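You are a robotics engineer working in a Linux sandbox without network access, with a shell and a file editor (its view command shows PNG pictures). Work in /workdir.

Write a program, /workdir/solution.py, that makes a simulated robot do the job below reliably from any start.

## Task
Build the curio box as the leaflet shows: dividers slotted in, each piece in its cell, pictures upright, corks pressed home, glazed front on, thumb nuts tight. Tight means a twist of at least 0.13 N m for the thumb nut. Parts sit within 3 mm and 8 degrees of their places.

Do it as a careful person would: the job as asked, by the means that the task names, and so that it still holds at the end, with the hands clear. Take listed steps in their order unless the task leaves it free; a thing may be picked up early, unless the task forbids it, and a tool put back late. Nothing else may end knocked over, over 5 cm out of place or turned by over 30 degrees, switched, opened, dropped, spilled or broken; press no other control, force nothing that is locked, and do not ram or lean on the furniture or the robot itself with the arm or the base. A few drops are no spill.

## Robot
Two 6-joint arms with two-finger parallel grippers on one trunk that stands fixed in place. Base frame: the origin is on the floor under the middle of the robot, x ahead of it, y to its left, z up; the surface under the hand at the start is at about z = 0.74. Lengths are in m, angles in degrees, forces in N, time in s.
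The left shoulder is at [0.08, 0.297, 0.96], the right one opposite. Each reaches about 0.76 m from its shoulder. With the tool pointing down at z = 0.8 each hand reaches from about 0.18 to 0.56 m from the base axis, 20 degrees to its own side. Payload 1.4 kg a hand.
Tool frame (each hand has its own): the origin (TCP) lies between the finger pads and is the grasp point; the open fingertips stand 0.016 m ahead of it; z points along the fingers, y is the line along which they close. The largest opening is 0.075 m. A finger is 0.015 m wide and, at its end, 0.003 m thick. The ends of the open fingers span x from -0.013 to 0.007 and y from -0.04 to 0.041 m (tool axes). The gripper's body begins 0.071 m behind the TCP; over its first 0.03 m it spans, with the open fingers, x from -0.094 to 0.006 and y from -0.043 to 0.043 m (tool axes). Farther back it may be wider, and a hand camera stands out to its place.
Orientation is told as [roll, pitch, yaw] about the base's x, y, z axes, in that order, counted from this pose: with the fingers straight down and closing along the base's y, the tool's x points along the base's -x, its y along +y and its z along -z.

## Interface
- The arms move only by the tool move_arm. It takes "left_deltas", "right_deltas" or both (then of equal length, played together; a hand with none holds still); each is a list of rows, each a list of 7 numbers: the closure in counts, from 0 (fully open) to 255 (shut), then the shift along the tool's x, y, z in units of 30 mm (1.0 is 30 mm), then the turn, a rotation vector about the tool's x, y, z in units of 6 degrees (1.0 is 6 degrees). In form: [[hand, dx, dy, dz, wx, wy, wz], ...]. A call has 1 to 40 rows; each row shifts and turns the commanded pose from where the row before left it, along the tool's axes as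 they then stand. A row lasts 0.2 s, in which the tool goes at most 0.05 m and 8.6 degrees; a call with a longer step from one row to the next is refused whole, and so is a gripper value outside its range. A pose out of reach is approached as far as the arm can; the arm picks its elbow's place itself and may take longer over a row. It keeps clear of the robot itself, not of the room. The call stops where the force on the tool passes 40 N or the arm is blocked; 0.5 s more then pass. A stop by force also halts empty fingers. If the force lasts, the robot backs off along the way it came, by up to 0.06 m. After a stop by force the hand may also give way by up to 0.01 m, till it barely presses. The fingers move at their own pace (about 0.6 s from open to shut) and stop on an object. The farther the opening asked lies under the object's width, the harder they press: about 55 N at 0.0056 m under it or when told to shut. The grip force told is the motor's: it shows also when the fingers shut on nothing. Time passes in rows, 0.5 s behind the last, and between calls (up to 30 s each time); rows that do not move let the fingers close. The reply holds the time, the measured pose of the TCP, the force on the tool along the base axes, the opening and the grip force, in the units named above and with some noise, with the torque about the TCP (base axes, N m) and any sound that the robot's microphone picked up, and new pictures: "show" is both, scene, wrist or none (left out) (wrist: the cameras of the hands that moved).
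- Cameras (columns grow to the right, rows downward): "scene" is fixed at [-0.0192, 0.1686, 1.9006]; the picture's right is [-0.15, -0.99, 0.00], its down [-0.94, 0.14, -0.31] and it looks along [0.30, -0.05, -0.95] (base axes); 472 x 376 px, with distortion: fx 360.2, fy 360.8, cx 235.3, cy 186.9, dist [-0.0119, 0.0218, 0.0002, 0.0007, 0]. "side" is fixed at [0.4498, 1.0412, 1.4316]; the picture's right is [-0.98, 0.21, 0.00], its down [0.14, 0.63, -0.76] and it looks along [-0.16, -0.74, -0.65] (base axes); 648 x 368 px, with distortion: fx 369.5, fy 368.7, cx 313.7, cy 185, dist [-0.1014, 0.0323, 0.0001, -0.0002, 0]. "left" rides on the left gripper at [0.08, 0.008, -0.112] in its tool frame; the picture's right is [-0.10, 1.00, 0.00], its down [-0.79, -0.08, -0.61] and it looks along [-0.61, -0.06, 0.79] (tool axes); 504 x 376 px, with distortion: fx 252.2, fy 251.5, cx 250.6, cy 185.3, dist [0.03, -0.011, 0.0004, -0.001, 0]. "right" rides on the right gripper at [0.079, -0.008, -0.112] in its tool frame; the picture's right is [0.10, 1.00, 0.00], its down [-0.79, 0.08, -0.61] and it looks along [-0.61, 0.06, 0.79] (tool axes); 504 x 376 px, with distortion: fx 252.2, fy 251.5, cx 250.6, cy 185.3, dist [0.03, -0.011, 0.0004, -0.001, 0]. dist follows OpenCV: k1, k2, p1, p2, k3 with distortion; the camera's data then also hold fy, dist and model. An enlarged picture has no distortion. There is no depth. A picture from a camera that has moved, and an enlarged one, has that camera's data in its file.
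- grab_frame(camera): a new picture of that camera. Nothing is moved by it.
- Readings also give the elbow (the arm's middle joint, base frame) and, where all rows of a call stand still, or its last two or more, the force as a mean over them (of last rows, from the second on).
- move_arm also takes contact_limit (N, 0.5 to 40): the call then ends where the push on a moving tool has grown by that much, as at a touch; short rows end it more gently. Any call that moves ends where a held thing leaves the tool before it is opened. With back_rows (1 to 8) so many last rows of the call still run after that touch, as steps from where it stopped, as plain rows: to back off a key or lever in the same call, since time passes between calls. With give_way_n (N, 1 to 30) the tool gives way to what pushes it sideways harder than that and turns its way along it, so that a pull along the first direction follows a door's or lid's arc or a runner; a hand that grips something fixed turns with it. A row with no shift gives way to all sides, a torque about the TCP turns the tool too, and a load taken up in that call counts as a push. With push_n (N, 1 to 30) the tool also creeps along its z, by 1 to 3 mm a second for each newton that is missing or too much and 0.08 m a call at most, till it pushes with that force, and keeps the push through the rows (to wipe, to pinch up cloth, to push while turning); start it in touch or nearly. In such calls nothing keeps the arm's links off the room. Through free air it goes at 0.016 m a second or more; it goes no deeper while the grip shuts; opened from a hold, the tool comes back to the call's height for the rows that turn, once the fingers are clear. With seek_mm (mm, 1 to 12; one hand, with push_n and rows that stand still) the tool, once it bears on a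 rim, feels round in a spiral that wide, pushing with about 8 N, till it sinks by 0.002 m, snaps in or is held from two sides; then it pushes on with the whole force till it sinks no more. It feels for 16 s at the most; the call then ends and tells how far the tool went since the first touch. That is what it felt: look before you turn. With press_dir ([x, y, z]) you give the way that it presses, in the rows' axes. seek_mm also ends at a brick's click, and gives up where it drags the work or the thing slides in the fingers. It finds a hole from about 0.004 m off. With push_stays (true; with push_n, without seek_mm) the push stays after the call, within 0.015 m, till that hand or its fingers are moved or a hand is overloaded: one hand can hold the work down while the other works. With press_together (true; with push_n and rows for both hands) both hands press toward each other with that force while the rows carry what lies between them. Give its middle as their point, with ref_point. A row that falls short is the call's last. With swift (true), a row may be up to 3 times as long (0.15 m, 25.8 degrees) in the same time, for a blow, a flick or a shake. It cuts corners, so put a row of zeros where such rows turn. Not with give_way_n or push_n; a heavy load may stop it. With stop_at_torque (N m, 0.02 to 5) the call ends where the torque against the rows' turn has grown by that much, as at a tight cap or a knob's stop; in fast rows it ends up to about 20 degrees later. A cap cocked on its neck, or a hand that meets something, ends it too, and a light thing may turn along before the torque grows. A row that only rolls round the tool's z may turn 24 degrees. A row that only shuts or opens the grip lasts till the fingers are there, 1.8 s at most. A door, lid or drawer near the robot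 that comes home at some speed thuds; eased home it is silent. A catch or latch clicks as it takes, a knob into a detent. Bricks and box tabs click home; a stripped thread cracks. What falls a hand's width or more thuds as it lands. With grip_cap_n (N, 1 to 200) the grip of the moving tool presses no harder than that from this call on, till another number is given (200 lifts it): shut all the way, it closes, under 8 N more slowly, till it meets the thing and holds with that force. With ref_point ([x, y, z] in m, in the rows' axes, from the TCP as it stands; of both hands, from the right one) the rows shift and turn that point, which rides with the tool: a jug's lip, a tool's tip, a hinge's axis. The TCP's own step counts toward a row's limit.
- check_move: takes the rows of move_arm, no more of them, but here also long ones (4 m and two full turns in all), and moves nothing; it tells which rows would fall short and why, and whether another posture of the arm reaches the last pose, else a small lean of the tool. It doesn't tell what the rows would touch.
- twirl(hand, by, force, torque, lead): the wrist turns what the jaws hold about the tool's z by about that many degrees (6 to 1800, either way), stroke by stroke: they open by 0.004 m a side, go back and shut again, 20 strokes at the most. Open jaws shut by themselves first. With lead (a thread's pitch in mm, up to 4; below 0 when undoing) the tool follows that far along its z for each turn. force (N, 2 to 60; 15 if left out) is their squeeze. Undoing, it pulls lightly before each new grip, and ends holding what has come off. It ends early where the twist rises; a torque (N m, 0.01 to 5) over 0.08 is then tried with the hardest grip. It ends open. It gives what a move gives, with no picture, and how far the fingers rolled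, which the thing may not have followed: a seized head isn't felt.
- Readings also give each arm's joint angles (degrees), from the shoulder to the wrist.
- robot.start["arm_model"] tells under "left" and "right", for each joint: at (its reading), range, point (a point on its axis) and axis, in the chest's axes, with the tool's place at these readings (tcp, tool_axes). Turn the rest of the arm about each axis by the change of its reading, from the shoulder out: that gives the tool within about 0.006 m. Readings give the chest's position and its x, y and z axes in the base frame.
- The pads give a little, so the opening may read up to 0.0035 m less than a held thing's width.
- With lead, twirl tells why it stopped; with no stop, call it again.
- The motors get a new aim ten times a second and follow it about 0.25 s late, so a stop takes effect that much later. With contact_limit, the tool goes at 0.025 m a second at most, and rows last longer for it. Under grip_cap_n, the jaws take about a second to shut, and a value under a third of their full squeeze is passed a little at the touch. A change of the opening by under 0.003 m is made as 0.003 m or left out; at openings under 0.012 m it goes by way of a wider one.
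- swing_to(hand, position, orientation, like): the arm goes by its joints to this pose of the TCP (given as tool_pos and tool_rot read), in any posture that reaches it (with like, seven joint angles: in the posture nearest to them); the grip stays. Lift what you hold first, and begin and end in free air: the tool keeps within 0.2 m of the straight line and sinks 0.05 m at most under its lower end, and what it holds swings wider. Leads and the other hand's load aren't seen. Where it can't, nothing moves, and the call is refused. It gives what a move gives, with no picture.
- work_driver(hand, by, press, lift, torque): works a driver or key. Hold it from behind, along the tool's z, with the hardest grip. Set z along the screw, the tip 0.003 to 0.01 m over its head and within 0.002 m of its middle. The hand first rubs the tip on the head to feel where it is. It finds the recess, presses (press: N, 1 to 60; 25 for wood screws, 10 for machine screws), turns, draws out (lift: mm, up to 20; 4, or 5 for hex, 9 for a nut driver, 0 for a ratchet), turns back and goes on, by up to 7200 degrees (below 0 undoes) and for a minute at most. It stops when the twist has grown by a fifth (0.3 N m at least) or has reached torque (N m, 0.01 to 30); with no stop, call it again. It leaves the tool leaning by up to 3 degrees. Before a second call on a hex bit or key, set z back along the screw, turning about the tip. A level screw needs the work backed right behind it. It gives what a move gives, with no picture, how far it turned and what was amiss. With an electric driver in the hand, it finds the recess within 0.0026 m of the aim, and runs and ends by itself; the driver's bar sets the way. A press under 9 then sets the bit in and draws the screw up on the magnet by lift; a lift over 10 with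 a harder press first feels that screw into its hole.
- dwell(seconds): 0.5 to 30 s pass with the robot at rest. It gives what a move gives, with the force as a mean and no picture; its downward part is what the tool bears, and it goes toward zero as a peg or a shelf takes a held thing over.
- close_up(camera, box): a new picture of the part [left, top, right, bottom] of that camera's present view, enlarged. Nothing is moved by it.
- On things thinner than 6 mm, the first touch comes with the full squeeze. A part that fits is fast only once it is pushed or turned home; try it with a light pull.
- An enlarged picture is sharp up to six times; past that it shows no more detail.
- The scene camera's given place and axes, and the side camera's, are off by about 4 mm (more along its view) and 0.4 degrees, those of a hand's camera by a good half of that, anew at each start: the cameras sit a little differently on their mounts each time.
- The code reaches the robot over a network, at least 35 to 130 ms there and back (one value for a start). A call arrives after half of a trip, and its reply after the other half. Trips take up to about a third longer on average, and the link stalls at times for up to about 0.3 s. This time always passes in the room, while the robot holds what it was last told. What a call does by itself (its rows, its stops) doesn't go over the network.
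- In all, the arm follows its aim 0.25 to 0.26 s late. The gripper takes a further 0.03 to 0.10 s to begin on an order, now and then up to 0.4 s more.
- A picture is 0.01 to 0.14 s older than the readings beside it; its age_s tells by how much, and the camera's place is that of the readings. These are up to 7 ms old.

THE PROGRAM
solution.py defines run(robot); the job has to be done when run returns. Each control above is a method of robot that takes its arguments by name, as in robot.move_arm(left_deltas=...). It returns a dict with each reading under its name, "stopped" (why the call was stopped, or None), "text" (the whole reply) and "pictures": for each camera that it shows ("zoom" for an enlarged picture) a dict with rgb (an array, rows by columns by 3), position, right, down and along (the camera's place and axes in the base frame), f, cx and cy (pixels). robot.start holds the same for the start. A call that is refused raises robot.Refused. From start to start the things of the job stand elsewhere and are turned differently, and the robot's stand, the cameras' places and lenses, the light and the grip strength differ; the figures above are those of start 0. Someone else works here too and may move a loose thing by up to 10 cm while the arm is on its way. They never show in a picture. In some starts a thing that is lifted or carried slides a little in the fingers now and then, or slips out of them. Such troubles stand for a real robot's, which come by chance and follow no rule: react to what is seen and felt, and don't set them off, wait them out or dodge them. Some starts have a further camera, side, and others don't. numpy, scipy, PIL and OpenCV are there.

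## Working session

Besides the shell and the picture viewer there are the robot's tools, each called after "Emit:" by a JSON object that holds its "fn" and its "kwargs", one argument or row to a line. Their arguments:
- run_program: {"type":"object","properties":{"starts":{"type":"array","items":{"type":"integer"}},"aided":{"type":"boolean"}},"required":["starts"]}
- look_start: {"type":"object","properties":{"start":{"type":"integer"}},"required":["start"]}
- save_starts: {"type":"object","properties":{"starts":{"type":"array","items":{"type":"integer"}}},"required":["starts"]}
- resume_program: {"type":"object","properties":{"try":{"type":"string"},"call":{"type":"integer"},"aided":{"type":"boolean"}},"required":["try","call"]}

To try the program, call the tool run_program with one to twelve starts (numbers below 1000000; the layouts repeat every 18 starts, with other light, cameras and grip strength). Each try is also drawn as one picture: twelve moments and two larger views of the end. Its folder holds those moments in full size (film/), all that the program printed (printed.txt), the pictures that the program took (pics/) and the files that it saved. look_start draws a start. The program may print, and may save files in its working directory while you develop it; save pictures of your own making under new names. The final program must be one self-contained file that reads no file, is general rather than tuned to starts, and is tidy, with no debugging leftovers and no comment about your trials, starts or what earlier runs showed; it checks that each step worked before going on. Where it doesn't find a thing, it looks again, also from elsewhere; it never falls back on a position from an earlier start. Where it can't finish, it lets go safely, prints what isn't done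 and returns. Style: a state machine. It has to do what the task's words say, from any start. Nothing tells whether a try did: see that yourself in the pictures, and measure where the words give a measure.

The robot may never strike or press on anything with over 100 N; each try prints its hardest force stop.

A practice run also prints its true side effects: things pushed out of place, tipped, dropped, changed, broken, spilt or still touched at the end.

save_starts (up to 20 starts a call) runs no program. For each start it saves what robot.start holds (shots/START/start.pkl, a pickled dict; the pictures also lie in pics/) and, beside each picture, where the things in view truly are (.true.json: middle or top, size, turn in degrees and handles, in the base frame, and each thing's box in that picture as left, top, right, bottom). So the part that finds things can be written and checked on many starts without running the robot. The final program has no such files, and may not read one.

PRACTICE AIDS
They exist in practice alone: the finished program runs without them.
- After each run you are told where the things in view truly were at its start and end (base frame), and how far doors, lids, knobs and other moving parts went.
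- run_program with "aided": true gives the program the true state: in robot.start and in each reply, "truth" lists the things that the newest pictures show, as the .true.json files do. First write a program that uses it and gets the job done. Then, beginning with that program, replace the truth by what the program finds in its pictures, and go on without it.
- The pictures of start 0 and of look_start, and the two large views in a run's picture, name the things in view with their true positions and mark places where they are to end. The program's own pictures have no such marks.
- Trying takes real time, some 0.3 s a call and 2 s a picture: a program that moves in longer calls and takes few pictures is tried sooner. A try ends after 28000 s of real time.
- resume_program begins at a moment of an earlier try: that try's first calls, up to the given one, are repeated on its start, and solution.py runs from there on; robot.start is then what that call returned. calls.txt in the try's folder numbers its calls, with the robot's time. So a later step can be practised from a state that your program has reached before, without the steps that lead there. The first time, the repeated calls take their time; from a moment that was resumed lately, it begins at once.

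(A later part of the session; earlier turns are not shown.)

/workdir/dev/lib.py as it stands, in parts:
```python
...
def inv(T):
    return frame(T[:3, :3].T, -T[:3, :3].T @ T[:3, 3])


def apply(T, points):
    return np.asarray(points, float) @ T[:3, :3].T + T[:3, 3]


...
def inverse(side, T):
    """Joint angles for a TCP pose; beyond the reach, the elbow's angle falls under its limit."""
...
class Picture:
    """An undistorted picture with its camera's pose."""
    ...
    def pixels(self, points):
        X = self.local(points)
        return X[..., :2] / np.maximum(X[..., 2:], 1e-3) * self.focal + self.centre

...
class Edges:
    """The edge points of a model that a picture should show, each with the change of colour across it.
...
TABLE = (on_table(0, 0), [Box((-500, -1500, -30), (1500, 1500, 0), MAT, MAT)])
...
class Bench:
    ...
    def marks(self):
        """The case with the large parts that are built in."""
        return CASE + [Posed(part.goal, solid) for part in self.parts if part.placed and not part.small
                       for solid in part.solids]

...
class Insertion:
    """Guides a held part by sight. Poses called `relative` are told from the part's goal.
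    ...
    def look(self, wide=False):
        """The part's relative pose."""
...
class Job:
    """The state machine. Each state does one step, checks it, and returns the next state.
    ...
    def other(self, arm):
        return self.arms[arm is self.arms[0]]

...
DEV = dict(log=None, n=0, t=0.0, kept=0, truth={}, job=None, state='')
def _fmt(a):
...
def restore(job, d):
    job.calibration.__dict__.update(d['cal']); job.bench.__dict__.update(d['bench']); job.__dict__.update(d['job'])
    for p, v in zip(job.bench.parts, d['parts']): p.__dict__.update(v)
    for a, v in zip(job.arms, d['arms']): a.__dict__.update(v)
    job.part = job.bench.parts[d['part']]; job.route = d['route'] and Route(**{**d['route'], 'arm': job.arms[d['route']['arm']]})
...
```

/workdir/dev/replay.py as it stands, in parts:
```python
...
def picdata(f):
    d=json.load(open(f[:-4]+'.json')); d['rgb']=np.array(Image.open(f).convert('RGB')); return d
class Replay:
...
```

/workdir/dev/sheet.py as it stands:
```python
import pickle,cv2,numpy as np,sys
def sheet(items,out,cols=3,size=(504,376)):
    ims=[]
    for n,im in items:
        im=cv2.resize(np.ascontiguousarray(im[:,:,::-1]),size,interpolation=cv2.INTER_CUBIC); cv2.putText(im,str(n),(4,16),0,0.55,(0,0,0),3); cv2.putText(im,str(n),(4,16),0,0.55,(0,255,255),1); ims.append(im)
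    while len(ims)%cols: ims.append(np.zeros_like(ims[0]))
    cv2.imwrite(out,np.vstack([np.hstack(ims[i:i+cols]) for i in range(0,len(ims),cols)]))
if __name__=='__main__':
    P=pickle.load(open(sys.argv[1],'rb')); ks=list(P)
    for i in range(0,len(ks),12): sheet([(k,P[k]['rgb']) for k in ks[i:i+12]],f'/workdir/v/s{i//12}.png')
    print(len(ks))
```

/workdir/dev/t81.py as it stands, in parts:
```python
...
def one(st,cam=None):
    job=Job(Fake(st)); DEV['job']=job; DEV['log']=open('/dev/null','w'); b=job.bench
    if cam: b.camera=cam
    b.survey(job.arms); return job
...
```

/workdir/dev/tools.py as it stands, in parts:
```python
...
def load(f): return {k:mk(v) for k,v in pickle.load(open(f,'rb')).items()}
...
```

```bash
cd /workdir; grep -n "^==" runs/044_start50/log.txt | head -40; sed -n '1,5p' runs/044_start50/calls.txt; wc -l runs/044_start50/calls.txt; sed -n '345,352p' runs/044_start50/calls.txt | cut -c1-200; ls runs/044_start50/pics | grep png | tail -5; cat dev/hooks.py | head -80
```

```text
1:== survey long divider call 0 t 0 cpu 0 mem 105
4:== calibrate long divider call 16 t 8 cpu 4 mem 241
64:== choose long divider call 55 t 102 cpu 11 mem 241
67:== approach short divider call 56 t 102 cpu 17 mem 241
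70:== shift short divider call 59 t 114 cpu 17 mem 241
77:== choose short divider call 74 t 125 cpu 18 mem 241
79:== approach long divider call 75 t 125 cpu 18 mem 241
82:== grip long divider call 78 t 129 cpu 18 mem 241
86:== insert long divider call 85 t 137 cpu 18 mem 241
120:== check long divider call 151 t 182 cpu 24 mem 241
123:== choose long divider call 152 t 182 cpu 24 mem 241
127:== approach short divider call 153 t 182 cpu 26 mem 241
130:== grip short divider call 157 t 193 cpu 26 mem 241
134:== insert short divider call 163 t 199 cpu 26 mem 241
172:== check short divider call 237 t 249 cpu 34 mem 241
175:== choose short divider call 238 t 249 cpu 34 mem 241
178:== approach short divider call 239 t 249 cpu 36 mem 241
182:== grip short divider call 243 t 260 cpu 36 mem 241
186:== insert short divider call 253 t 269 cpu 36 mem 241
212:== check short divider call 303 t 305 cpu 42 mem 241
215:== choose short divider call 304 t 305 cpu 42 mem 241
217:== approach short divider call 305 t 305 cpu 43 mem 241
220:== grip short divider call 309 t 316 cpu 43 mem 241
225:== insert short divider call 317 t 324 cpu 44 mem 241
286:== recover short divider call 435 t 411 cpu 60 mem 241
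288:== insert short divider call 440 t 422 cpu 61 mem 241
318:== check short divider call 498 t 466 cpu 69 mem 241
321:== choose short divider call 499 t 466 cpu 69 mem 241
322:== finish short divider call 499 t 466 cpu 69 mem 241
1 3.2 s move_arm
2 7.5 s move_arm
3 7.5 s grab_frame
4 8.3 s close_up
5 8.4 s close_up
501 runs/044_start50/calls.txt
345 348.9 s move_arm
346 349.0 s grab_frame
347 349.2 s grab_frame
348 349.5 s close_up
349 351.9 s move_arm
350 352.0 s grab_frame
351 352.2 s grab_frame
352 352.6 s close_up
529_zoom.png
531_right.png
532_left.png
533_zoom.png
537_right.png


# ---- development hooks (never in the final program)
import os, re, pickle, time, traceback, json, resource
np.set_printoptions(precision=1, suppress=True, linewidth=400)
DEV = dict(log=None, n=0, t=0.0, kept=0, truth={}, job=None, state='')
def _fmt(a):
    if isinstance(a, np.ndarray) and a.shape == (4, 4):
        v = untwist(a); return '[' + ' '.join(f'{x:.1f}' for x in v[:3] / MM) + ' | ' + ' '.join(f'{x:.1f}' for x in v[3:] / DEG) + ']'
    if isinstance(a, np.ndarray):
        return '[' + ' '.join(f'{x:.1f}' for x in a.ravel()) + ']'
    if isinstance(a, (float, np.floating)): return f'{a:.2f}'
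    if isinstance(a, (tuple, list)): return '(' + ' '.join(map(_fmt, a)) + ')'
    if isinstance(a, dict): return '{' + ', '.join(f'{k}: {_fmt(v)}' for k, v in a.items()) + '}'
    return str(a)
def note(*a):
    if DEV['log'] is None: DEV['log'] = open('log.txt', 'w', 1)
    print(' '.join(map(_fmt, a)), file=DEV['log'])
def keep(tag, picture, fit=None, scenery=None, when=True):
    if not (when or CONFIG.get('all')) or DEV['kept'] > CONFIG.get('max', 250): return
    os.makedirs('k', exist_ok=True); DEV['kept'] += 1; name = f"k/{DEV['n']:04d}_{tag}"
    im = np.ascontiguousarray(picture.rgb).copy()
    if fit is not None:
        for view in fit.views:
            if view.picture is picture:
                for u, w in zip(picture.pixels(apply(fit.pose, view.points)), getattr(view, 'weight', np.zeros(len(view.points)))):
                    cv2.circle(im, (int(round(u[0] * 8)), int(round(u[1] * 8))), 7, (255, 0, 0) if w > .3 else (0, 0, 255), -1, cv2.LINE_AA, 3)
    cv2.imwrite(name + '.jpg', im[..., ::-1], [cv2.IMWRITE_JPEG_QUALITY, 88])
    job = DEV['job']; d = dict(rgb=cv2.imencode('.png', picture.rgb)[1], pose=picture.pose, told=picture.told, focal=picture.focal, centre=picture.centre,
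             job=snapshot(job), fit=fit and dict(pose=fit.pose, start=fit.start, axes=fit.axes, score=fit.score), scenery=[b[0] for b in scenery or ()], truth=DEV['truth'])
    pickle.dump(d, open(name + '.pkl', 'wb'))
    if when: note('    kept', name)
def true_of(name, near):
    kind = name.split()[-1]; first = name.split()[0]; out = []
    for key, things in DEV['truth'].items():
        if kind in key and (first in key or kind == 'front'): out += things
    case = DEV['truth'].get('black curio case')
    if not out or not case or near is None: return None
    t = min(out, key=lambda t: norm(np.array(t['centre'][:2]) - near[:2, 3])); job = DEV['job']
    yaw = case[0]['yaw'] * DEG; yaw += np.pi * round(wrap(yaw_of(job.bench.case) - yaw) / np.pi)
    C = on_table(*case[0]['centre'][:2], yaw)
    return apply(inv(C), t['centre']) / MM, 'tilt', t.get('tilt'), 'yaw', wrap(t['yaw'] * DEG - yaw) / DEG, t.get('foot_top_z'), 'case', inv(job.bench.case) @ C
def true_at(name, near, robot):
    robot.grab_frame(camera=DEV['job'].route.arm.side); kind = name.split()[-1]; first = name.split()[0]
    out = [t for key, things in DEV['truth'].items() if kind in key and first in key for t in things]
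    if not out: return None
    t = min(out, key=lambda t: norm(np.array(t['centre'][:2]) - near[:2, 3])); return np.array(t['centre']) / MM, t.get('tilt'), t['yaw']
def true_rack(robot):
    robot.grab_frame(camera=DEV['job'].route.arm.side)
    return [(np.array(t['centre']) / MM - [0, 0, 740], t.get('tilt')) for key, things in DEV['truth'].items() if 'divider' in key or 'rack' in key for t in things if t['centre'][1] < -.05]
class Logged:
    def __init__(s, r):
        s.r = r; s.start = r.start; s.Refused = r.Refused; s.see(r.start)
        if r.start['time'] > 0: s.start = {**pickle.load(open('/workdir/shots/0/start.pkl', 'rb')), 'time': r.start['time']}
    def see(s, reply):
        DEV['t'] = reply.get('time', DEV['t']); T = {}
        for t in reply.get('truth') or []: T.setdefault(t['name'], []).append(t)
        DEV['truth'] = {**DEV['truth'], **T}
        for line in (reply.get('text') or '').split('\n') if 'time' in reply and DEV['n'] else ():
            if line and not line.startswith(('left_', 'right_', 'chest', 'time:', 'picture', 'truth', 'Picture', 'stops so far')) and 'allow a turn' not in line: note('    TEXT', DEV['n'], line[:260])
    def __getattr__(s, k):
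        f = getattr(s.r, k)
        def g(**kw):
            DEV['n'] += 1; reply = f(**kw); s.see(reply)
            for side in SIDES:
                if side + '_deltas' in kw and k == 'move_arm':
                    if 'calls' not in DEV: DEV['calls'] = open('moves.txt', 'w', 1)
                    arm = DEV['job'] and DEV['job'].arms[side == 'right']; rows = kw[side + '_deltas']; p = np.array(reply[side + '_tool_pos'])
                    print(DEV['n'], side[0], len(rows), f"c{rows[-1][0]:.0f}", kw.get('grip_cap_n', ''), 'p', _fmt(p / MM - [0, 0, 740]), 'lag', arm and _fmt((arm.command[:3, 3] - p) / MM + 1e-9), 'q', _fmt(np.array(reply[side + '_joint angles'])),
                          'F', _fmt(np.array(reply[side + '_ft_force'])), f"w {reply[side + '_width'] / MM:.1f} {reply[side + '_finger_force']}", file=DEV['calls'])
            return reply
        return g
def snapshot(job):
    b = job.bench; r = job.route
    return dict(n=DEV['n'], cal=dict(job.calibration.__dict__), bench={k: v for k, v in b.__dict__.items() if k not in ('robot', 'parts')},
                parts=[{k: v for k, v in p.__dict__.items() if k in PART_KEYS} for p in b.parts],
                arms=[{k: v for k, v in a.__dict__.items() if k not in ('robot', 'calibration', 'reply')} for a in job.arms],
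                job={k: v for k, v in job.__dict__.items() if isinstance(v, (bool, int, float, np.ndarray, type(None))) and k != 'route'},
                part=b.parts.index(job.part), route=r and {**r._asdict(), 'arm': job.arms.index(r.arm)}, state=DEV['state'])
PART_KEYS = ('pose', 'placed', 'done', 'tries', 'goal')
```

```bash
cd /workdir; sed -n '225,245p' runs/044_start50/log.txt | cut -c1-160; awk '$1>=317 && $1<=356' runs/044_start50/moves.txt; ls runs/044_start50/pics | grep png | awk -F_ '$1>=353 && $1<=392' | tr '\n' ' '
```

```text
== insert short divider call 317 t 324 cpu 44 mem 241
  over [0.5 -0.1 0.1 | -0.0 -0.1 -0.1] (0.87 938)
helper 20 0.84
  large 0.66 103 [3.0 -0.1 -2.9 | -0.1 -0.7 0.0]
    kept k/0324_large
  look [-1.8 0.5 75.4 | -0.2 -0.1 -0.3] (0.79 603) [0.0 1.6 -0.6]
  large 0.72 103 [0.1 -0.0 -0.1 | -0.2 0.0 0.0]
  look [2.1 1.8 57.4 | 0.5 -2.4 0.0] (0.79 596) [-1.3 -0.5 0.7]
  large 0.66 167 [0.0 0.0 0.0 | -0.3 -0.0 0.0]
  look [0.8 -0.1 45.2 | 0.5 -2.8 0.1] (0.77 577) [-1.5 -2.0 0.5]
  large 0.66 167 [-0.0 0.0 -0.0 | -0.3 0.0 0.0]
  look [0.9 -0.2 42.0 | 0.4 -2.8 0.2] (0.75 572) [0.3 0.9 0.8]
  large 0.66 167 [-0.0 -0.0 0.0 | -0.1 0.0 0.0]
  look [0.1 -0.1 43.7 | 0.2 -2.6 -0.0] (0.77 572) [0.8 -0.2 0.3]
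  large 0.71 167 [0.0 0.0 -0.1 | -0.1 -0.0 0.0]
  look [-0.6 -0.4 39.5 | 0.2 -2.5 -0.0] (0.77 561) [-0.8 -0.5 4.9]
  large 0.71 167 [0.1 -0.0 -0.0 | -0.0 0.0 0.0]
  look [-0.5 -0.2 39.6 | -0.1 -2.6 0.0] (0.76 561) [0.0 -1.0 3.1]
  large 0.69 167 [-0.1 -0.0 0.0 | -0.0 0.0 0.0]
  look [-0.4 0.2 39.9 | -0.0 -2.8 0.1] (0.78 561) [-1.1 -0.2 3.4]
  large 0.69 167 [0.1 -0.0 -0.0 | -0.0 0.0 0.0]
318 r 15 c255  p [416.2 0.1 114.9] lag [-1.3 -1.0 2.6] q [40.9 43.1 0.0 73.1 50.5 99.9 30.0] F [0.0 1.6 -0.6] w 2.0 58.1
320 l 1 c0  p [111.4 585.7 258.1] lag [-1.3 -1.6 1.6] q [-79.9 5.4 0.0 93.9 71.7 89.8 -0.3] F [0.7 0.6 -0.3] w 75.0 0.1
321 l 21 c0  p [367.6 180.4 107.7] lag [-1.1 -1.9 0.1] q [8.1 5.3 0.0 138.9 6.2 52.9 -47.1] F [2.2 1.1 1.0] w 75.0 0.0
325 r 7 c255  p [418.2 1.6 94.8] lag [-1.3 -1.8 -4.0] q [41.3 42.8 0.0 78.6 43.0 100.7 29.8] F [-1.3 -0.5 0.7] w 2.0 58.2
329 r 7 c255  p [416.9 -0.4 82.2] lag [-2.3 -1.8 -5.8] q [41.4 43.0 0.0 81.2 39.9 101.2 29.7] F [-1.5 -2.0 0.5] w 2.0 58.2
333 r 7 c255  p [417.1 -0.5 79.3] lag [-3.1 -1.4 -4.5] q [41.4 43.5 0.0 81.1 39.7 101.5 29.6] F [0.3 0.9 0.8] w 2.0 58.2
337 r 7 c255  p [416.3 -0.3 81.4] lag [-2.9 -1.4 -5.9] q [41.6 43.6 0.0 80.4 40.7 101.8 30.0] F [0.8 -0.2 0.3] w 2.0 57.9
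341 r 3 c255  p [415.5 -0.7 76.7] lag [-2.2 -1.0 -9.1] q [41.6 43.9 0.0 80.9 40.1 101.8 30.0] F [-0.8 -0.5 4.9] w 2.0 58.1
345 r 9 c255  p [415.7 -0.4 77.1] lag [-2.4 -1.3 -9.5] q [41.7 44.0 0.0 80.7 40.3 102.1 30.0] F [0.0 -1.0 3.1] w 2.0 57.8
349 r 9 c255  p [415.8 -0.4 77.1] lag [-2.4 -1.3 -9.5] q [41.8 43.8 0.0 81.1 39.8 102.2 29.9] F [-1.1 -0.2 3.4] w 2.0 58.2
353 r 9 c255  p [415.9 0.1 77.0] lag [-2.6 -1.8 -9.5] q [41.9 43.8 0.0 81.1 39.7 102.4 30.0] F [-2.3 -2.8 2.0] w 2.0 58.0
354_right.png 355_left.png 356_zoom.png 358_right.png 359_left.png 360_zoom.png 363_right.png 364_left.png 365_zoom.png 367_right.png 368_left.png 369_zoom.png 371_right.png 372_left.png 373_zoom.png 375_right.png 376_left.png 377_zoom.png 379_right.png 380_left.png 381_zoom.png 383_right.png 384_left.png 385_zoom.png 387_right.png 388_left.png 389_zoom.png 
```

```bash
cd /workdir/dev; python3 - <<'E'
import cv2,numpy as np
R='/workdir/runs/044_start50/pics/'
a=cv2.imread(R+'375_right.png'); b=cv2.imread(R+'376_left.png'); c=cv2.imread(R+'377_zoom.png')
up=lambda im,s: cv2.resize(im,None,fx=s,fy=s,interpolation=cv2.INTER_CUBIC)
a2=up(a[20:208,126:378],4); 
im=np.vstack([np.hstack([a2,up(c,2)])])
cv2.imwrite('/workdir/v/a.png',im)
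E
```

```text
(no output)
```

View /workdir/v/a.png

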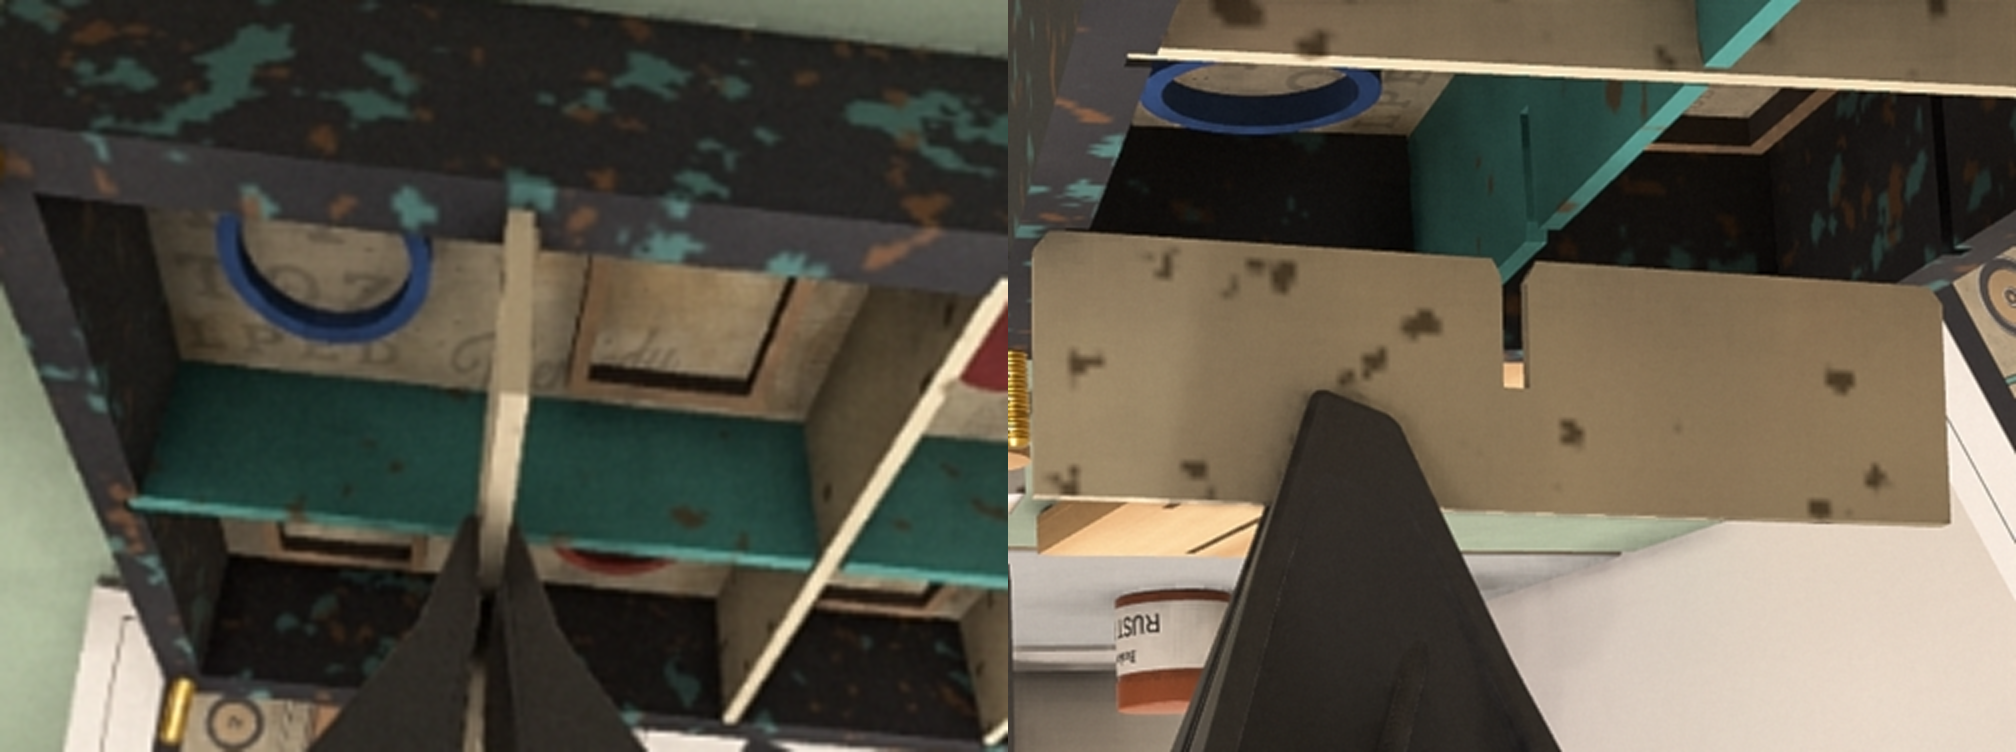

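```bash
cd /workdir; cat src/p2*.py | sed -n 1,326p
```

```text
# ---------------------------------------------------------------------------------------------
# Solids, pictures and the fitting of models to edges

UNKNOWN = (np.nan,) * 3


class Box:
    """An upright box with the colours of its top and its sides; `step` spaces its edge points."""

    def __init__(self, low, high, top, side, step=6 * MM):
        self.low, self.high = np.minimum(low, high) * MM, np.maximum(low, high) * MM
        self.top, self.side, self.step = top, side, step
        self.outline = None

    def hit(self, origin, rays):
        a, b = (self.low - origin) / rays, (self.high - origin) / rays
        near = np.minimum(a, b)
        depth = near.max(1)
        return np.where((depth < np.maximum(a, b).min(1)) & (depth > 0), depth, np.inf), near.argmax(1) == 2

    def edges(self, eye):
        if self.outline is None:
            points, ways = [np.zeros((0, 3))], [np.zeros((0, 3))]
            for k in range(3):
                i, j = (k + 1) % 3, (k + 2) % 3
                count = int(round((self.high[k] - self.low[k]) / self.step))
                for a, b in itertools.product((self.low, self.high), repeat=2) if count > 1 else ():
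                    line = np.empty((count, 3))
                    line[:, k] = self.low[k] + (self.high[k] - self.low[k]) * (np.arange(count) + 0.5) / count
                    line[:, i], line[:, j] = a[i], b[j]
                    points.append(line)
                    ways.append(np.tile(np.eye(3)[k], (count, 1)))
            self.outline = np.vstack(points), np.vstack(ways)
        return self.outline

    def corners(self):
        return np.array(list(itertools.product(*zip(self.low, self.high))))


class Round:
    """An upright cylinder, tube (with `bore`) or cone (with `foot`, its lower radius)."""

    def __init__(self, x, y, radius, z0, z1, top, side, bore=0.0, foot=None, count=24):
        self.centre = np.array([x, y]) * MM
        self.radius, self.z0, self.z1, self.bore = radius * MM, z0 * MM, z1 * MM, bore * MM
        self.foot = self.radius if foot is None else foot * MM
        self.top, self.side, self.count = top, side, count

    def hit(self, origin, rays):
        e = origin[:2] - self.centre
        a, b, c = (rays[:, :2] ** 2).sum(1), rays[:, :2] @ e, e @ e
        depth, on_top = np.full(len(rays), np.inf), np.zeros(len(rays), bool)
        for z, radius in ((self.z1, self.radius), (self.z0, self.foot)):
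            t = (z - origin[2]) / rays[:, 2]
            square = a * t * t + 2 * b * t + c
            depth = np.where((t > 0) & (square < radius**2) & (square >= self.bore**2), np.minimum(t, depth), depth)
        cap = depth
        taper = (self.radius - self.foot) / (self.z1 - self.z0)
        walls = [(self.foot + taper * (origin[2] - self.z0), taper * rays[:, 2], -1)]
        for r, grow, sign in walls + [(self.bore, 0.0, 1)] * bool(self.bore):
            A, B = a - grow**2, b - r * grow
            root = B * B - A * (c - r * r)
            t = (sign * np.sqrt(np.abs(root)) - B) / A
            z = origin[2] + t * rays[:, 2]
            depth = np.where((root > 0) & (t > 0) & (z > self.z0) & (z < self.z1), np.minimum(t, depth), depth)
        return depth, depth == cap

    def edges(self, eye):
        angle = np.arange(self.count) * 2 * np.pi / max(self.count, 1)
        out = np.c_[np.cos(angle), np.sin(angle), 0 * angle]
        rims = [(self.radius, self.z1)] + [(self.bore, self.z1)] * bool(self.bore)
        if self.z1 - self.z0 > 0.8 * MM:
            rims += [(self.foot, self.z0)] + [(self.bore, self.z0)] * bool(self.bore)
        points = [out * r + [*self.centre, z] for r, z in rims]
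        ways = [np.cross(UP, out)] * len(rims)
        if self.z1 - self.z0 > 7 * MM and self.count:
            e = eye[:2] - self.centre
            spread = np.arccos(min(1.0, self.radius / norm(e)))
            share = (np.arange(8)[:, None] + 0.5) / 8
            for a in np.arctan2(e[1], e[0]) + np.array([spread, -spread]):
                low, high = (np.array([*(self.centre + r * np.array([np.cos(a), np.sin(a)])), z])
                             for r, z in ((self.foot, self.z0), (self.radius, self.z1)))
                points.append(low + share * (high - low))
                ways.append(np.tile(unit(high - low), (8, 1)))
        return np.vstack(points), np.vstack(ways)

    def corners(self):
        return np.array([[*(self.centre + r * np.array([np.cos(a), np.sin(a)])), z]
                         for r, z in ((self.foot, self.z0), (self.radius, self.z1))
                         for a in np.arange(16) * np.pi / 8])


class Hull:
    """A convex body with eight corners, in the order of a box's."""

    def __init__(self, corners, colour=UNKNOWN, step=3 * MM):
        self.points = np.array(corners, float) * MM
        planes = np.unique(ConvexHull(self.points).equations.round(6), axis=0)
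        self.normals, self.offsets = planes[:, :3], planes[:, 3]
        self.top = self.side = colour
        self.step = step

    def hit(self, origin, rays):
        toward = rays @ self.normals.T
        t = -(self.normals @ origin + self.offsets) / np.where(toward == 0, 1e-12, toward)
        enter, leave = np.where(toward < 0, t, 0).max(1), np.where(toward < 0, np.inf, t).min(1)
        return np.where((enter < leave) & (enter > 0), enter, np.inf), np.zeros(len(rays), bool)

    def edges(self, eye=None):
        points, ways = [], []
        for a, b in (self.points[[i, i | bit]] for i in range(8) for bit in (1, 2, 4) if not i & bit):
            count = int(norm(b - a) / self.step) + 1
            points.append(a + (b - a) * (np.arange(count)[:, None] + 0.5) / count)
            ways.append(np.tile(unit(b - a), (count, 1)))
        return np.vstack(points), np.vstack(ways)

    def corners(self):
        return self.points


class Posed:
    """A solid that is moved to another pose."""

    def __init__(self, pose, solid):
        self.pose, self.solid, self.top, self.side = pose, solid, solid.top, solid.side

    def hit(self, origin, rays):
        return self.solid.hit(apply(inv(self.pose), origin), rays @ self.pose[:3, :3])

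    def edges(self, eye):
        points, ways = self.solid.edges(apply(inv(self.pose), eye))
        return apply(self.pose, points), ways @ self.pose[:3, :3].T

    def corners(self):
        return apply(self.pose, self.solid.corners())


class Picture:
    """An undistorted picture with its camera's pose."""

    def __init__(self, data):
        self.rgb = data["rgb"]
        self.focal = np.array([data["f"], data.get("fy", data["f"])], float)
        self.centre = np.array([data["cx"], data["cy"]], float)
        u, _, v = np.linalg.svd(np.array([data["right"], data["down"], data["along"]], float).T)
        self.pose = self.told = frame(u @ v, data["position"])
        self.size = np.array(self.rgb.shape[1::-1])
        if data.get("dist") is not None:
            K = np.array([[self.focal[0], 0, self.centre[0]], [0, self.focal[1], self.centre[1]], [0, 0, 1]])
            self.rgb = cv2.undistort(self.rgb, K, np.array(data["dist"], float))
        self.smooth, self.grains = cv2.GaussianBlur(self.rgb.astype(np.float32), (0, 0), 0.7), {}

    def grain(self, blur):
        """The direction of the edges, as a field of doubled angles that is longer where they are clear."""
        if blur not in self.grains:
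            dx, dy = (cv2.Sobel(self.smooth, -1, *order, scale=1 / 8) for order in ((1, 0), (0, 1)))
            xx, xy, yy = ((a * b).sum(-1) for a, b in ((dx, dx), (dx, dy), (dy, dy)))
            field = np.dstack([xx - yy, 2 * xy]) / (xx + yy + 40)[..., None]
            self.grains[blur] = cv2.GaussianBlur(field, (0, 0), blur * 0.4)
        return self.grains[blur]

    def local(self, points):
        return (points - self.pose[:3, 3]) @ self.pose[:3, :3]

    def pixels(self, points):
        X = self.local(points)
        return X[..., :2] / np.maximum(X[..., 2:], 1e-3) * self.focal + self.centre

    def rays(self, pixels):
        flat = (pixels - self.centre) / self.focal
        return np.concatenate([flat, np.ones_like(flat[..., :1])], -1) @ self.pose[:3, :3].T

    def inside(self, pixels, border=4):
        return ((pixels > border) & (pixels < self.size - 1 - border)).all(-1)

    def sample(self, pixels, image=None):
        pixels = pixels.astype(np.float32)
        return cv2.remap(self.smooth if image is None else image, pixels[..., 0], pixels[..., 1],
                         cv2.INTER_LINEAR, borderMode=cv2.BORDER_REPLICATE)


def cast(bodies, origin, rays):
    """Colour, depth and body number that each ray meets first. A body is (pose, solids)."""
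    depth, colour = np.full(len(rays), np.inf), np.full((len(rays), 3), np.nan)
    which = np.full(len(rays), -1)
    with np.errstate(divide="ignore", invalid="ignore"):
        for number, (pose, solids) in enumerate(bodies):
            start, ways = apply(inv(pose), origin), rays @ pose[:3, :3]
            for solid in solids:
                t, on_top = solid.hit(start, ways)
                nearer = t < depth
                if nearer.any():
                    depth[nearer], which[nearer] = t[nearer], number
                    colour[nearer] = np.where(on_top[nearer, None], solid.top, solid.side)
    return colour, depth, which


class Edges:
    """The edge points of a model that a picture should show, each with the change of colour across it.

    A `blind` view takes any change of colour, for close views of parts whose shading is not known.
    """

    def __init__(self, picture, pose, solids, scenery, blind=False):
        eye = picture.pose[:3, 3]
        outlines = [solid.edges(apply(inv(pose), eye)) for solid in solids]
        points, ways = (np.vstack(part) for part in zip(*outlines))
        world = apply(pose, points)
        pixels, depth = picture.pixels(world), picture.local(world)[:, 2]
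        along = unit(picture.pixels(world + 1e-4 * ways @ pose[:3, :3].T) - pixels)
        index = np.flatnonzero((depth > 0.02) & picture.inside(pixels))
        normals, pixels = np.c_[-along[index, 1], along[index, 0]], pixels[index]
        probes = np.vstack([pixels + k * normals for k in (1.5, -1.5, 0.1, -0.1)])
        colour, seen, which = cast([(pose, solids)] + scenery, eye, picture.rays(probes))
        if blind:
            colour[(which != 0) & (seen > np.tile(depth[index], 4))] = -100
        colour, seen = colour.reshape(4, -1, 3), seen.reshape(4, -1)
        change = colour[0] - colour[1]
        keep = ((norm(change) > 45) & (seen[2:].min(0) > depth[index] - 1.5 * MM)
                & (norm(colour[:2] - colour[2:]).sum(0) < 1))
        self.picture, self.index, self.points, self.normals = picture, index[keep], points[index[keep]], normals[keep]
        self.blind, self.change = blind, unit(change[keep])
        self.contrast = np.full(keep.sum(), 40.0) if blind else norm(change[keep])

    def strength(self, gradient, pick=slice(None)):
        """How strongly colour gradients (..., point, 3) run the expected way."""
        if self.blind:
            return norm(gradient)
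        return np.maximum((gradient * self.change[pick]).sum(-1), 0) ** 3 / ((gradient**2).sum(-1) + 1e-3)

    def best_shift(self, pose, reach):
        """The shift in pixels, up to `reach`, that lays most points on fitting edges, and its score."""
        step = max(2.0, reach / 18)
        pick = slice(None, None, 1 + len(self.points) // 250)
        grid = np.array(list(itertools.product(np.arange(-reach, reach + 0.1, step), repeat=2)))
        grid = grid[norm(grid) <= reach]
        pixels, normals = self.picture.pixels(apply(pose, self.points[pick]))[None] + grid[:, None], self.normals[pick]
        if self.blind:
            doubled = np.c_[normals[:, 0] ** 2 - normals[:, 1] ** 2, 2 * normals.prod(1)]
            score = (self.picture.sample(pixels, self.picture.grain(step)) * doubled).sum(-1).mean(1)
        else:
            image = cv2.GaussianBlur(self.picture.smooth, (0, 0), step * 0.6)
            gradient = self.picture.sample(pixels + normals / 2, image) - self.picture.sample(pixels - normals / 2, image)
            score = np.tanh(self.strength(gradient, pick) * step**0.5 / (self.contrast[pick] * 0.12)).mean(1)
        score = score * (1 - 0.1 * (norm(grid) / reach) ** 2)
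        return score.max(), grid[score.argmax()]

    def measure(self, pose, reach):
        """Finds each point's edge within `reach` pixels along its normal."""
        pixels = self.picture.pixels(apply(pose, self.points))
        offsets = np.arange(-reach - 1, reach + 1.01, 0.5)
        line = pixels[None] + offsets[:, None, None] * self.normals
        aside, spread = self.normals[:, ::-1] * [1, -1], (-3, -1.5, 0, 1.5, 3) if self.blind else (-1, 0, 1)
        profile = sum(self.picture.sample(line + k * aside) for k in spread) / len(spread)
        power, offsets = self.strength(profile[2:] - profile[:-2]), offsets[1:-1]
        peaks = power[1:-1] * (power[1:-1] >= power[:-2]) * (power[1:-1] > power[2:])
        liking = np.minimum(peaks, 0.3 * self.contrast) * np.exp(-0.5 * (offsets[1:-1, None] / reach) ** 2)
        j, i = liking.argmax(0), np.arange(len(pixels))
        a, b, c = power[j, i], power[j + 1, i], power[j + 2, i]
        fine = np.clip(0.25 * (a - c) / np.minimum(a - 2 * b + c, -1e-6), -0.5, 0.5)
        self.found = pixels + (offsets[j + 1] + fine)[:, None] * self.normals
        self.weight = np.clip(peaks[j, i] / (0.15 * self.contrast), 0, 1) * (peaks[j, i] > (2.5 if self.blind else 4))

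    def linearise(self, pose, axes):
        """Distances to the found edges, and their change with a twist in the frame `axes`."""
        picture, world = self.picture, apply(pose, self.points)
        X, scaled = picture.local(world), self.normals * picture.focal
        slope = np.c_[scaled, -(scaled * X[:, :2]).sum(1) / X[:, 2]] / X[:, 2:]
        slope = slope @ picture.pose[:3, :3].T @ axes[:3, :3]
        miss = ((self.found - picture.pixels(world)) * self.normals).sum(1)
        return miss, np.c_[slope, np.cross(apply(inv(axes), world), slope)]


class Fit:
    """Fits a model's pose to pictures. `sigma` tells how far it may shift and turn in the frame `axes`.

    With `reach`, the first picture is searched that many pixels around the pose and its `variants`.
    """

    def __init__(self, pictures, pose, solids, scenery, sigma, axes=None, reach=0, rounds=(6, 4, 3, 2, 2),
                 blind=False, variants=()):
        self.pose, self.score, self.count, self.information = pose, 0.0, 0, np.zeros((6, 6))
        self.views, self.start = [], pose
        self.axes = axes = pose if axes is None else axes
        prior = np.diag(np.asarray(sigma, float) ** -2)
        moved = np.zeros(6)
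        if reach:
            moved = self.first_guess(Edges(pictures[0], pose, solids, scenery, blind), prior, reach, variants)
        for number, width in enumerate(rounds):
            self.pose = self.posed(moved)
            if number in (0, 2):
                views = (Edges(picture, self.pose, solids, scenery, blind) for picture in pictures)
                self.views = [view for view in views if len(view.points)]
                if sum(len(view.points) for view in self.views) < 10:
                    return
            for view in self.views:
                view.measure(self.pose, width)
            sure = np.concatenate([view.weight for view in self.views])
            for step in range(4):
                miss, slope = (np.concatenate(part) for part in
                               zip(*(view.linearise(self.pose, axes @ twist(moved)) for view in self.views)))
                weight = sure / (1 + (miss / (0.3 * width / (1 + 0.5 * step) + 0.2)) ** 2) ** 2
                self.information = slope.T @ (slope * weight[:, None])
                change = np.linalg.solve(self.information + prior, slope.T @ (weight * miss) - prior @ moved)
                moved = untwist(twist(moved) @ twist(change))
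                self.pose = self.posed(moved)
        self.count = len(miss)
        self.score = np.mean((sure > 0.3) & (np.abs(miss) < 1.2))

    def posed(self, moved):
        return self.axes @ twist(moved) @ inv(self.axes) @ self.start

    def first_guess(self, view, prior, reach, variants):
        if len(view.points) < 10:
            return np.zeros(6)
        (_, shift), pose = max(((view.best_shift(pose, reach), pose) for pose in (self.start, *variants)),
                               key=lambda option: option[0][0])
        view.found = view.picture.pixels(apply(pose, view.points)) + shift
        moved = untwist(inv(self.axes) @ pose @ inv(self.start) @ self.axes)
        for _ in range(3):
            miss, slope = view.linearise(self.posed(moved), self.axes @ twist(moved))
            change = np.linalg.solve(slope.T @ slope + prior, slope.T @ miss - prior @ moved)
            moved = untwist(twist(moved) @ twist(change))
        return moved
```

```bash
cd /workdir; sed -n 80,140p dev/hooks.py; cat runs/044_start50/pics/375_right.json | head -c 900; echo; cat runs/044_start50/pics/377_zoom.json | head -c 900; ls dev/*.py | tr '\n' ' '
```

```text
PART_KEYS = ('pose', 'placed', 'done', 'tries', 'goal')
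def restore(job, d):
    job.calibration.__dict__.update(d['cal']); job.bench.__dict__.update(d['bench']); job.__dict__.update(d['job'])
    for p, v in zip(job.bench.parts, d['parts']): p.__dict__.update(v)
    for a, v in zip(job.arms, d['arms']): a.__dict__.update(v)
    job.part = job.bench.parts[d['part']]; job.route = d['route'] and Route(**{**d['route'], 'arm': job.arms[d['route']['arm']]})
try: CONFIG = json.load(open('/workdir/dev/config.json'))
except Exception: CONFIG = {}
def start_number():
    m = re.search(r'start(\d+)', os.getcwd()); return m.group(1) if m else ''
def resumed(job, state):
    DEV['job'] = job
    if job.robot.start['time'] > 0:
        d = pickle.load(open(CONFIG['resume'], 'rb')); restore(job, d); DEV['n'] = d['n']; state = getattr(job, d['state'])
        for p in job.bench.parts: p.tries = 0
    return state
def entered(job, state):
    DEV['state'] = state.__name__; only = CONFIG.get('only', {}).get(start_number()) or CONFIG.get('only', {}).get('all')
    if only and state == job.choose:
        for p in job.bench.parts:
            if not any(w in p.name for w in only): p.done = True
    note(f"== {state.__name__} {job.part.name} call {DEV['n']} t {DEV['t']:.0f} cpu {time.process_time():.0f} mem {resource.getrusage(resource.RUSAGE_SELF).ru_maxrss // 1024}")
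    os.makedirs('ck', exist_ok=True); pickle.dump(snapshot(job), open(f"ck/{DEV['n']:04d}_{state.__name__}.pkl", 'wb'))
    if DEV['t'] > CONFIG.get('until', 1e9) and state != job.finish: raise SystemExit
def crashed(job):
    note('CRASH', traceback.format_exc()); print('CRASH', traceback.format_exc()[-300:]); DEV['crashes'] = DEV.get('crashes', 0) + 1
    return job.recover if DEV['crashes'] < 2 else None
{"position": [0.3066, -0.024, 0.8971], "right": [-0.2574, 0.9636, -0.0721], "down": [0.5192, 0.2008, 0.8307], "along": [0.815, 0.1764, -0.552], "f": 252.2, "cx": 250.6, "cy": 185.3, "fy": 251.5, "dist": [0.03, -0.011, 0.0004, -0.001, 0], "model": "radial", "age_s": 0.047}
{"position": [0.3166, 0.3067, 0.8678], "right": [0.9325, 0.3538, 0.0729], "down": [-0.0285, -0.1292, 0.9912], "along": [0.3601, -0.9264, -0.1104], "f": 1201.0, "cx": 276.1, "cy": 354.1, "age_s": 0.035}dev/ak.py dev/base.py dev/casem.py dev/e1.py dev/e2.py dev/ed.py dev/hooks.py dev/kin.py dev/lib.py dev/names.py dev/pinch.py dev/plot.py dev/replay.py dev/sheet.py dev/show.py dev/sim.py dev/stat.py dev/t1.py dev/t10.py dev/t11.py dev/t12.py dev/t13.py dev/t14.py dev/t15.py dev/t16.py dev/t17.py dev/t18.py dev/t19.py dev/t2.py dev/t20.py dev/t21.py dev/t22.py dev/t23.py dev/t24.py dev/t25.py dev/t26.py dev/t27.py dev/t28.py dev/t29.py dev/t3.py dev/t30.py dev/t31.py dev/t32.py dev/t33.py dev/t34.py dev/t35.py dev/t36.py dev/t37.py dev/t38.py dev/t39.py dev/t4.py dev/t40.py dev/t41.py dev/t42.py dev/t43.py dev/t44.py dev/t45.py dev/t46.py dev/t47.py dev/t48.py dev/t49.py dev/t5.py dev/t50.py dev/t51.py dev/t52.py dev/t53.py dev/t54.py dev/t55.py dev/t56.py dev/t57.py dev/t58.py dev/t59.py dev/t6.py dev/t60.py dev/t61.py dev/t62.py dev/t63.py dev/t64.py dev/t65.py dev/t66.py dev/t67.py dev/t68.py dev/t69.py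 dev/t7.py dev/t70.py dev/t71.py dev/t72.py dev/t73.py dev/t74.py dev/t75.py dev/t76.py dev/t77.py dev/t78.py dev/t79.py dev/t8.py dev/t80.py dev/t81.py dev/t82.py dev/t83.py dev/t9.py dev/td.py dev/tools.py dev/tr.py dev/vis.py dev/x1.py dev/x2.py 
```

```bash
cd /workdir; cat dev/t83.py | head -40; cat dev/replay.py | head -50
```

```text
from t81 import *
class Done(Exception): pass
def leaf(st,cam):
    S={}
    def fl(self,case):
        S['v']=self; S['case']=case; raise Done
    old=lib.Overview.find_leaflet; lib.Overview.find_leaflet=fl
    try: one(st,cam)
    except Done: pass
    except Trouble: return None
    finally: lib.Overview.find_leaflet=old
    return S['v'],S['case'],DEV['job']
if __name__=='__main__':
  for st in sorted(map(int,sys.argv[2:]),key=lambda s:s%18):
    r=leaf(st,sys.argv[1])
    if not r: continue
    v,case,job=r; d=np.array(truths(st)['black curio case'][0]['centre'][:2])-case[:2,3]
    p=v.find_leaflet(case)
    q=v.best([p@at(yaw=a*DEG) for a in range(-8,9,2)],LEAFLET,.015,3)[1]
    f=Fit([v.pictures[0]],p,LEAFLET,[TABLE,(case,CASE)]+[arm_body(a) for a in job.arms],[.01,.01,1e-3,1e-3,1e-3,.05],reach=8,blind=True)
    print(st%18,st,*[((x[:2,3]+d)/MM).round().tolist()+[round(yaw_of(x)/DEG,1).item()] for x in (p,q,f.pose)],round(f.score,2),f.count,flush=True)
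from tools import *
from PIL import Image
def picdata(f):
    d=json.load(open(f[:-4]+'.json')); d['rgb']=np.array(Image.open(f).convert('RGB')); return d
class Replay:
    def __init__(s,run,first=1):
        s.start=pickle.load(open('/workdir/shots/0/start.pkl','rb')); s.files=[f for f in sorted(glob.glob(f'/workdir/runs/{run}/pics/*.png'),key=lambda f:int(os.path.basename(f).split('_')[0])) if int(os.path.basename(f).split('_')[0])>=first]
    def grab_frame(s,camera):
        f=s.files.pop(0); assert camera in f,f; return {'pictures':{camera:picdata(f)}}
    def close_up(s,camera,box):
        f=s.files.pop(0); assert 'zoom' in f,f; return {'pictures':{'zoom':picdata(f)}}
def surveyed(run,first=1):
    job=Job(Replay(run,first)); DEV['job']=job; DEV['log']=sys.stdout
    for a in job.arms: a.q=inverse(a.side,frame(pointing(np.sign(SHOULDER[a.side][1])*80*DEG,0),(.1,np.sign(SHOULDER[a.side][1])*.55,1)))
    return job
```

```bash
cd /workdir; cat dev/tools.py | head -30; cat > dev/t84.py <<'E'
# replay the looks of an insertion: t84.py RUN_startS CALL FIRSTPIC NLOOKS [show index]
from replay import *
import lib
def replay(run,call,first,count,quiet=True):
    robot=Replay(run,first); job=Job(robot); DEV['job']=job; DEV['log']=open('/dev/null','w') if quiet else sys.stdout; CONFIG['max']=-1
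    restore(job,pickle.load(open(f'/workdir/runs/{run}/ck/{call:04d}_insert.pkl','rb')))
    arm=job.route.arm; helper=job.other(arm)
    grab=robot.grab_frame
    def picture(a):
        d=grab(a.side)['pictures'][a.side]; p=Picture(d); a.reading=p.told@inv(job.calibration.mounts[a.side]); a.q=inverse(a.side,a.reading); p.pose=a.camera; return p
    for a in job.arms: a.picture=(lambda a=a: picture(a))
    helper.width=.075
    ins=Insertion(job.bench,arm,helper,job.part,job.held,job.route.end)
    fits=[]; F=lib.Fit
    class Rec(F):
        def __init__(s,*a,**k): F.__init__(s,*a,**k); fits.append(s)
    lib.Fit=Rec
    for i in range(count):
        d=picdata(robot.files[0]); p=Picture(d); arm.reading=p.told@inv(job.calibration.mounts[arm.side]); arm.q=inverse(arm.side,arm.reading)
        fits.clear(); rel=ins.look(wide=i==0)
        yield ins,rel,list(fits)
    lib.Fit=F
def overlay(fit,view,s=2,extra=()):
    im=cv2.resize(np.ascontiguousarray(view.picture.rgb),None,fx=s,fy=s,interpolation=cv2.INTER_CUBIC)
    im=np.clip(255*(im/255.)**.7,0,255).astype(np.uint8)
    def dot(u,c): cv2.circle(im,(int(round(((u[0]+.5)*s-.5)*8)),int(round(((u[1]+.5)*s-.5)*8))),10,c,-1,cv2.LINE_AA,3)
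    for u,w in zip(view.picture.pixels(apply(fit.pose,view.points)),view.weight): dot(u,(255,0,0) if w>.3 else (0,0,255))
    for pose,solids in extra:
        e=Edges(view.picture,pose,solids,[TABLE])
        for u in view.picture.pixels(apply(pose,e.points)): dot(u,(0,255,0))
    return im
if __name__=='__main__':
    run,call,first,count=sys.argv[1],*map(int,sys.argv[2:5])
    for ins,rel,fits in replay(run,call,first,count):
        print(lib._fmt(rel),[(round(f.score,2),f.count) for f in fits])
    f=fits[-1]; b=ins.bench
    ims=[overlay(f,v,2,[(b.case,b.marks())]) for v in f.views]
    cv2.imwrite('/workdir/v/a.png',np.hstack(ims)[...,::-1])
E
cd dev; python3 t84.py 044_start50 317 354 6
```

```text
import sys; sys.path.insert(0,'/workdir/dev')
from lib import *; import pickle,json,glob,time
from sheet import sheet
np.set_printoptions(precision=1,suppress=True,linewidth=200)
def mk(d):
    p=Picture.__new__(Picture); p.__dict__.update(d); p.grains={}; p.size=np.array(p.rgb.shape[1::-1]); p.smooth=cv2.GaussianBlur(p.rgb.astype(np.float32),(0,0),.7); return p
def load(f): return {k:mk(v) for k,v in pickle.load(open(f,'rb')).items()}
def overlay(p,pose,solids,scen,k=1,im=None,col=(255,0,0),blind=False):
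    im=cv2.resize(p.rgb,None,fx=k,fy=k,interpolation=cv2.INTER_CUBIC) if im is None else im
    e=Edges(p,pose,solids,scen,blind)
    for u in (p.pixels(apply(pose,e.points))+.5)*k-.5: cv2.circle(im,(int(round(u[0]*8)),int(round(u[1]*8))),11,col,-1,cv2.LINE_AA,3)
    return im
def mmdeg(T):
    v=untwist(T); return np.r_[v[:3]/MM,v[3:]/DEG]
from scipy.optimize import least_squares
def bundle(fn,G,free,groups,widths=(8,5,3,2,2),gs=2.0,blind=False):
    """groups: [pictures,pose,scenery,sigma(6)] ; poses are updated in place"""
    G=dict(G); G0=dict(G); n=len(free); P0=[g[1] for g in groups]
    for w in widths:
        S=fn(G); SS=[fn({**G,k:G[k]+1e-5}) for k in free]; R=[];J=[];W=[]
        for i,g in enumerate(groups):
            for p in g[0]:
                e=Edges(p,g[1],S,g[2],blind)
                if not len(e.points): continue
                e.measure(g[1],w); r,sl=e.linearise(g[1],g[1]); j=np.zeros((len(r),n+6*len(groups))); j[:,n+6*i:n+6*i+6]=sl*g[3]; eye=apply(inv(g[1]),p.pose[:3,3])
                for a,s in enumerate(SS):
                    q=np.vstack([o.edges(eye)[0] for o in s]); j[:,a]=((q[e.index]-e.points)*sl[:,:3]).sum(1)/1e-5
                R.append(r);J.append(j);W.append(e.weight)
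        r,J,W=np.concatenate(R),np.vstack(J),np.concatenate(W); pr=np.r_[np.full(n,gs**-2),np.ones(6*len(groups))]
        x0=np.r_[[G[k]-G0[k] for k in free],np.concatenate([untwist(inv(a)@g[1])/g[3] for a,g in zip(P0,groups)])]; x=0*x0
[-1.8 0.5 75.4 | -0.2 -0.1 -0.3] [(np.float64(0.87), 935), (np.float64(0.79), 603), (np.float64(0.66), 103)]
[2.1 1.8 57.4 | 0.5 -2.4 0.0] [(np.float64(0.89), 880), (np.float64(0.79), 595), (np.float64(0.72), 103)]
[0.8 -0.1 45.2 | 0.5 -2.8 0.1] [(np.float64(0.88), 852), (np.float64(0.77), 575), (np.float64(0.66), 167)]
[0.9 -0.2 42.0 | 0.4 -2.8 0.2] [(np.float64(0.87), 832), (np.float64(0.75), 571), (np.float64(0.66), 167)]
[0.1 -0.1 43.7 | 0.2 -2.6 -0.0] [(np.float64(0.87), 842), (np.float64(0.77), 573), (np.float64(0.66), 167)]
[-0.6 -0.4 39.5 | 0.2 -2.5 -0.0] [(np.float64(0.88), 804), (np.float64(0.77), 562), (np.float64(0.71), 167)]
```

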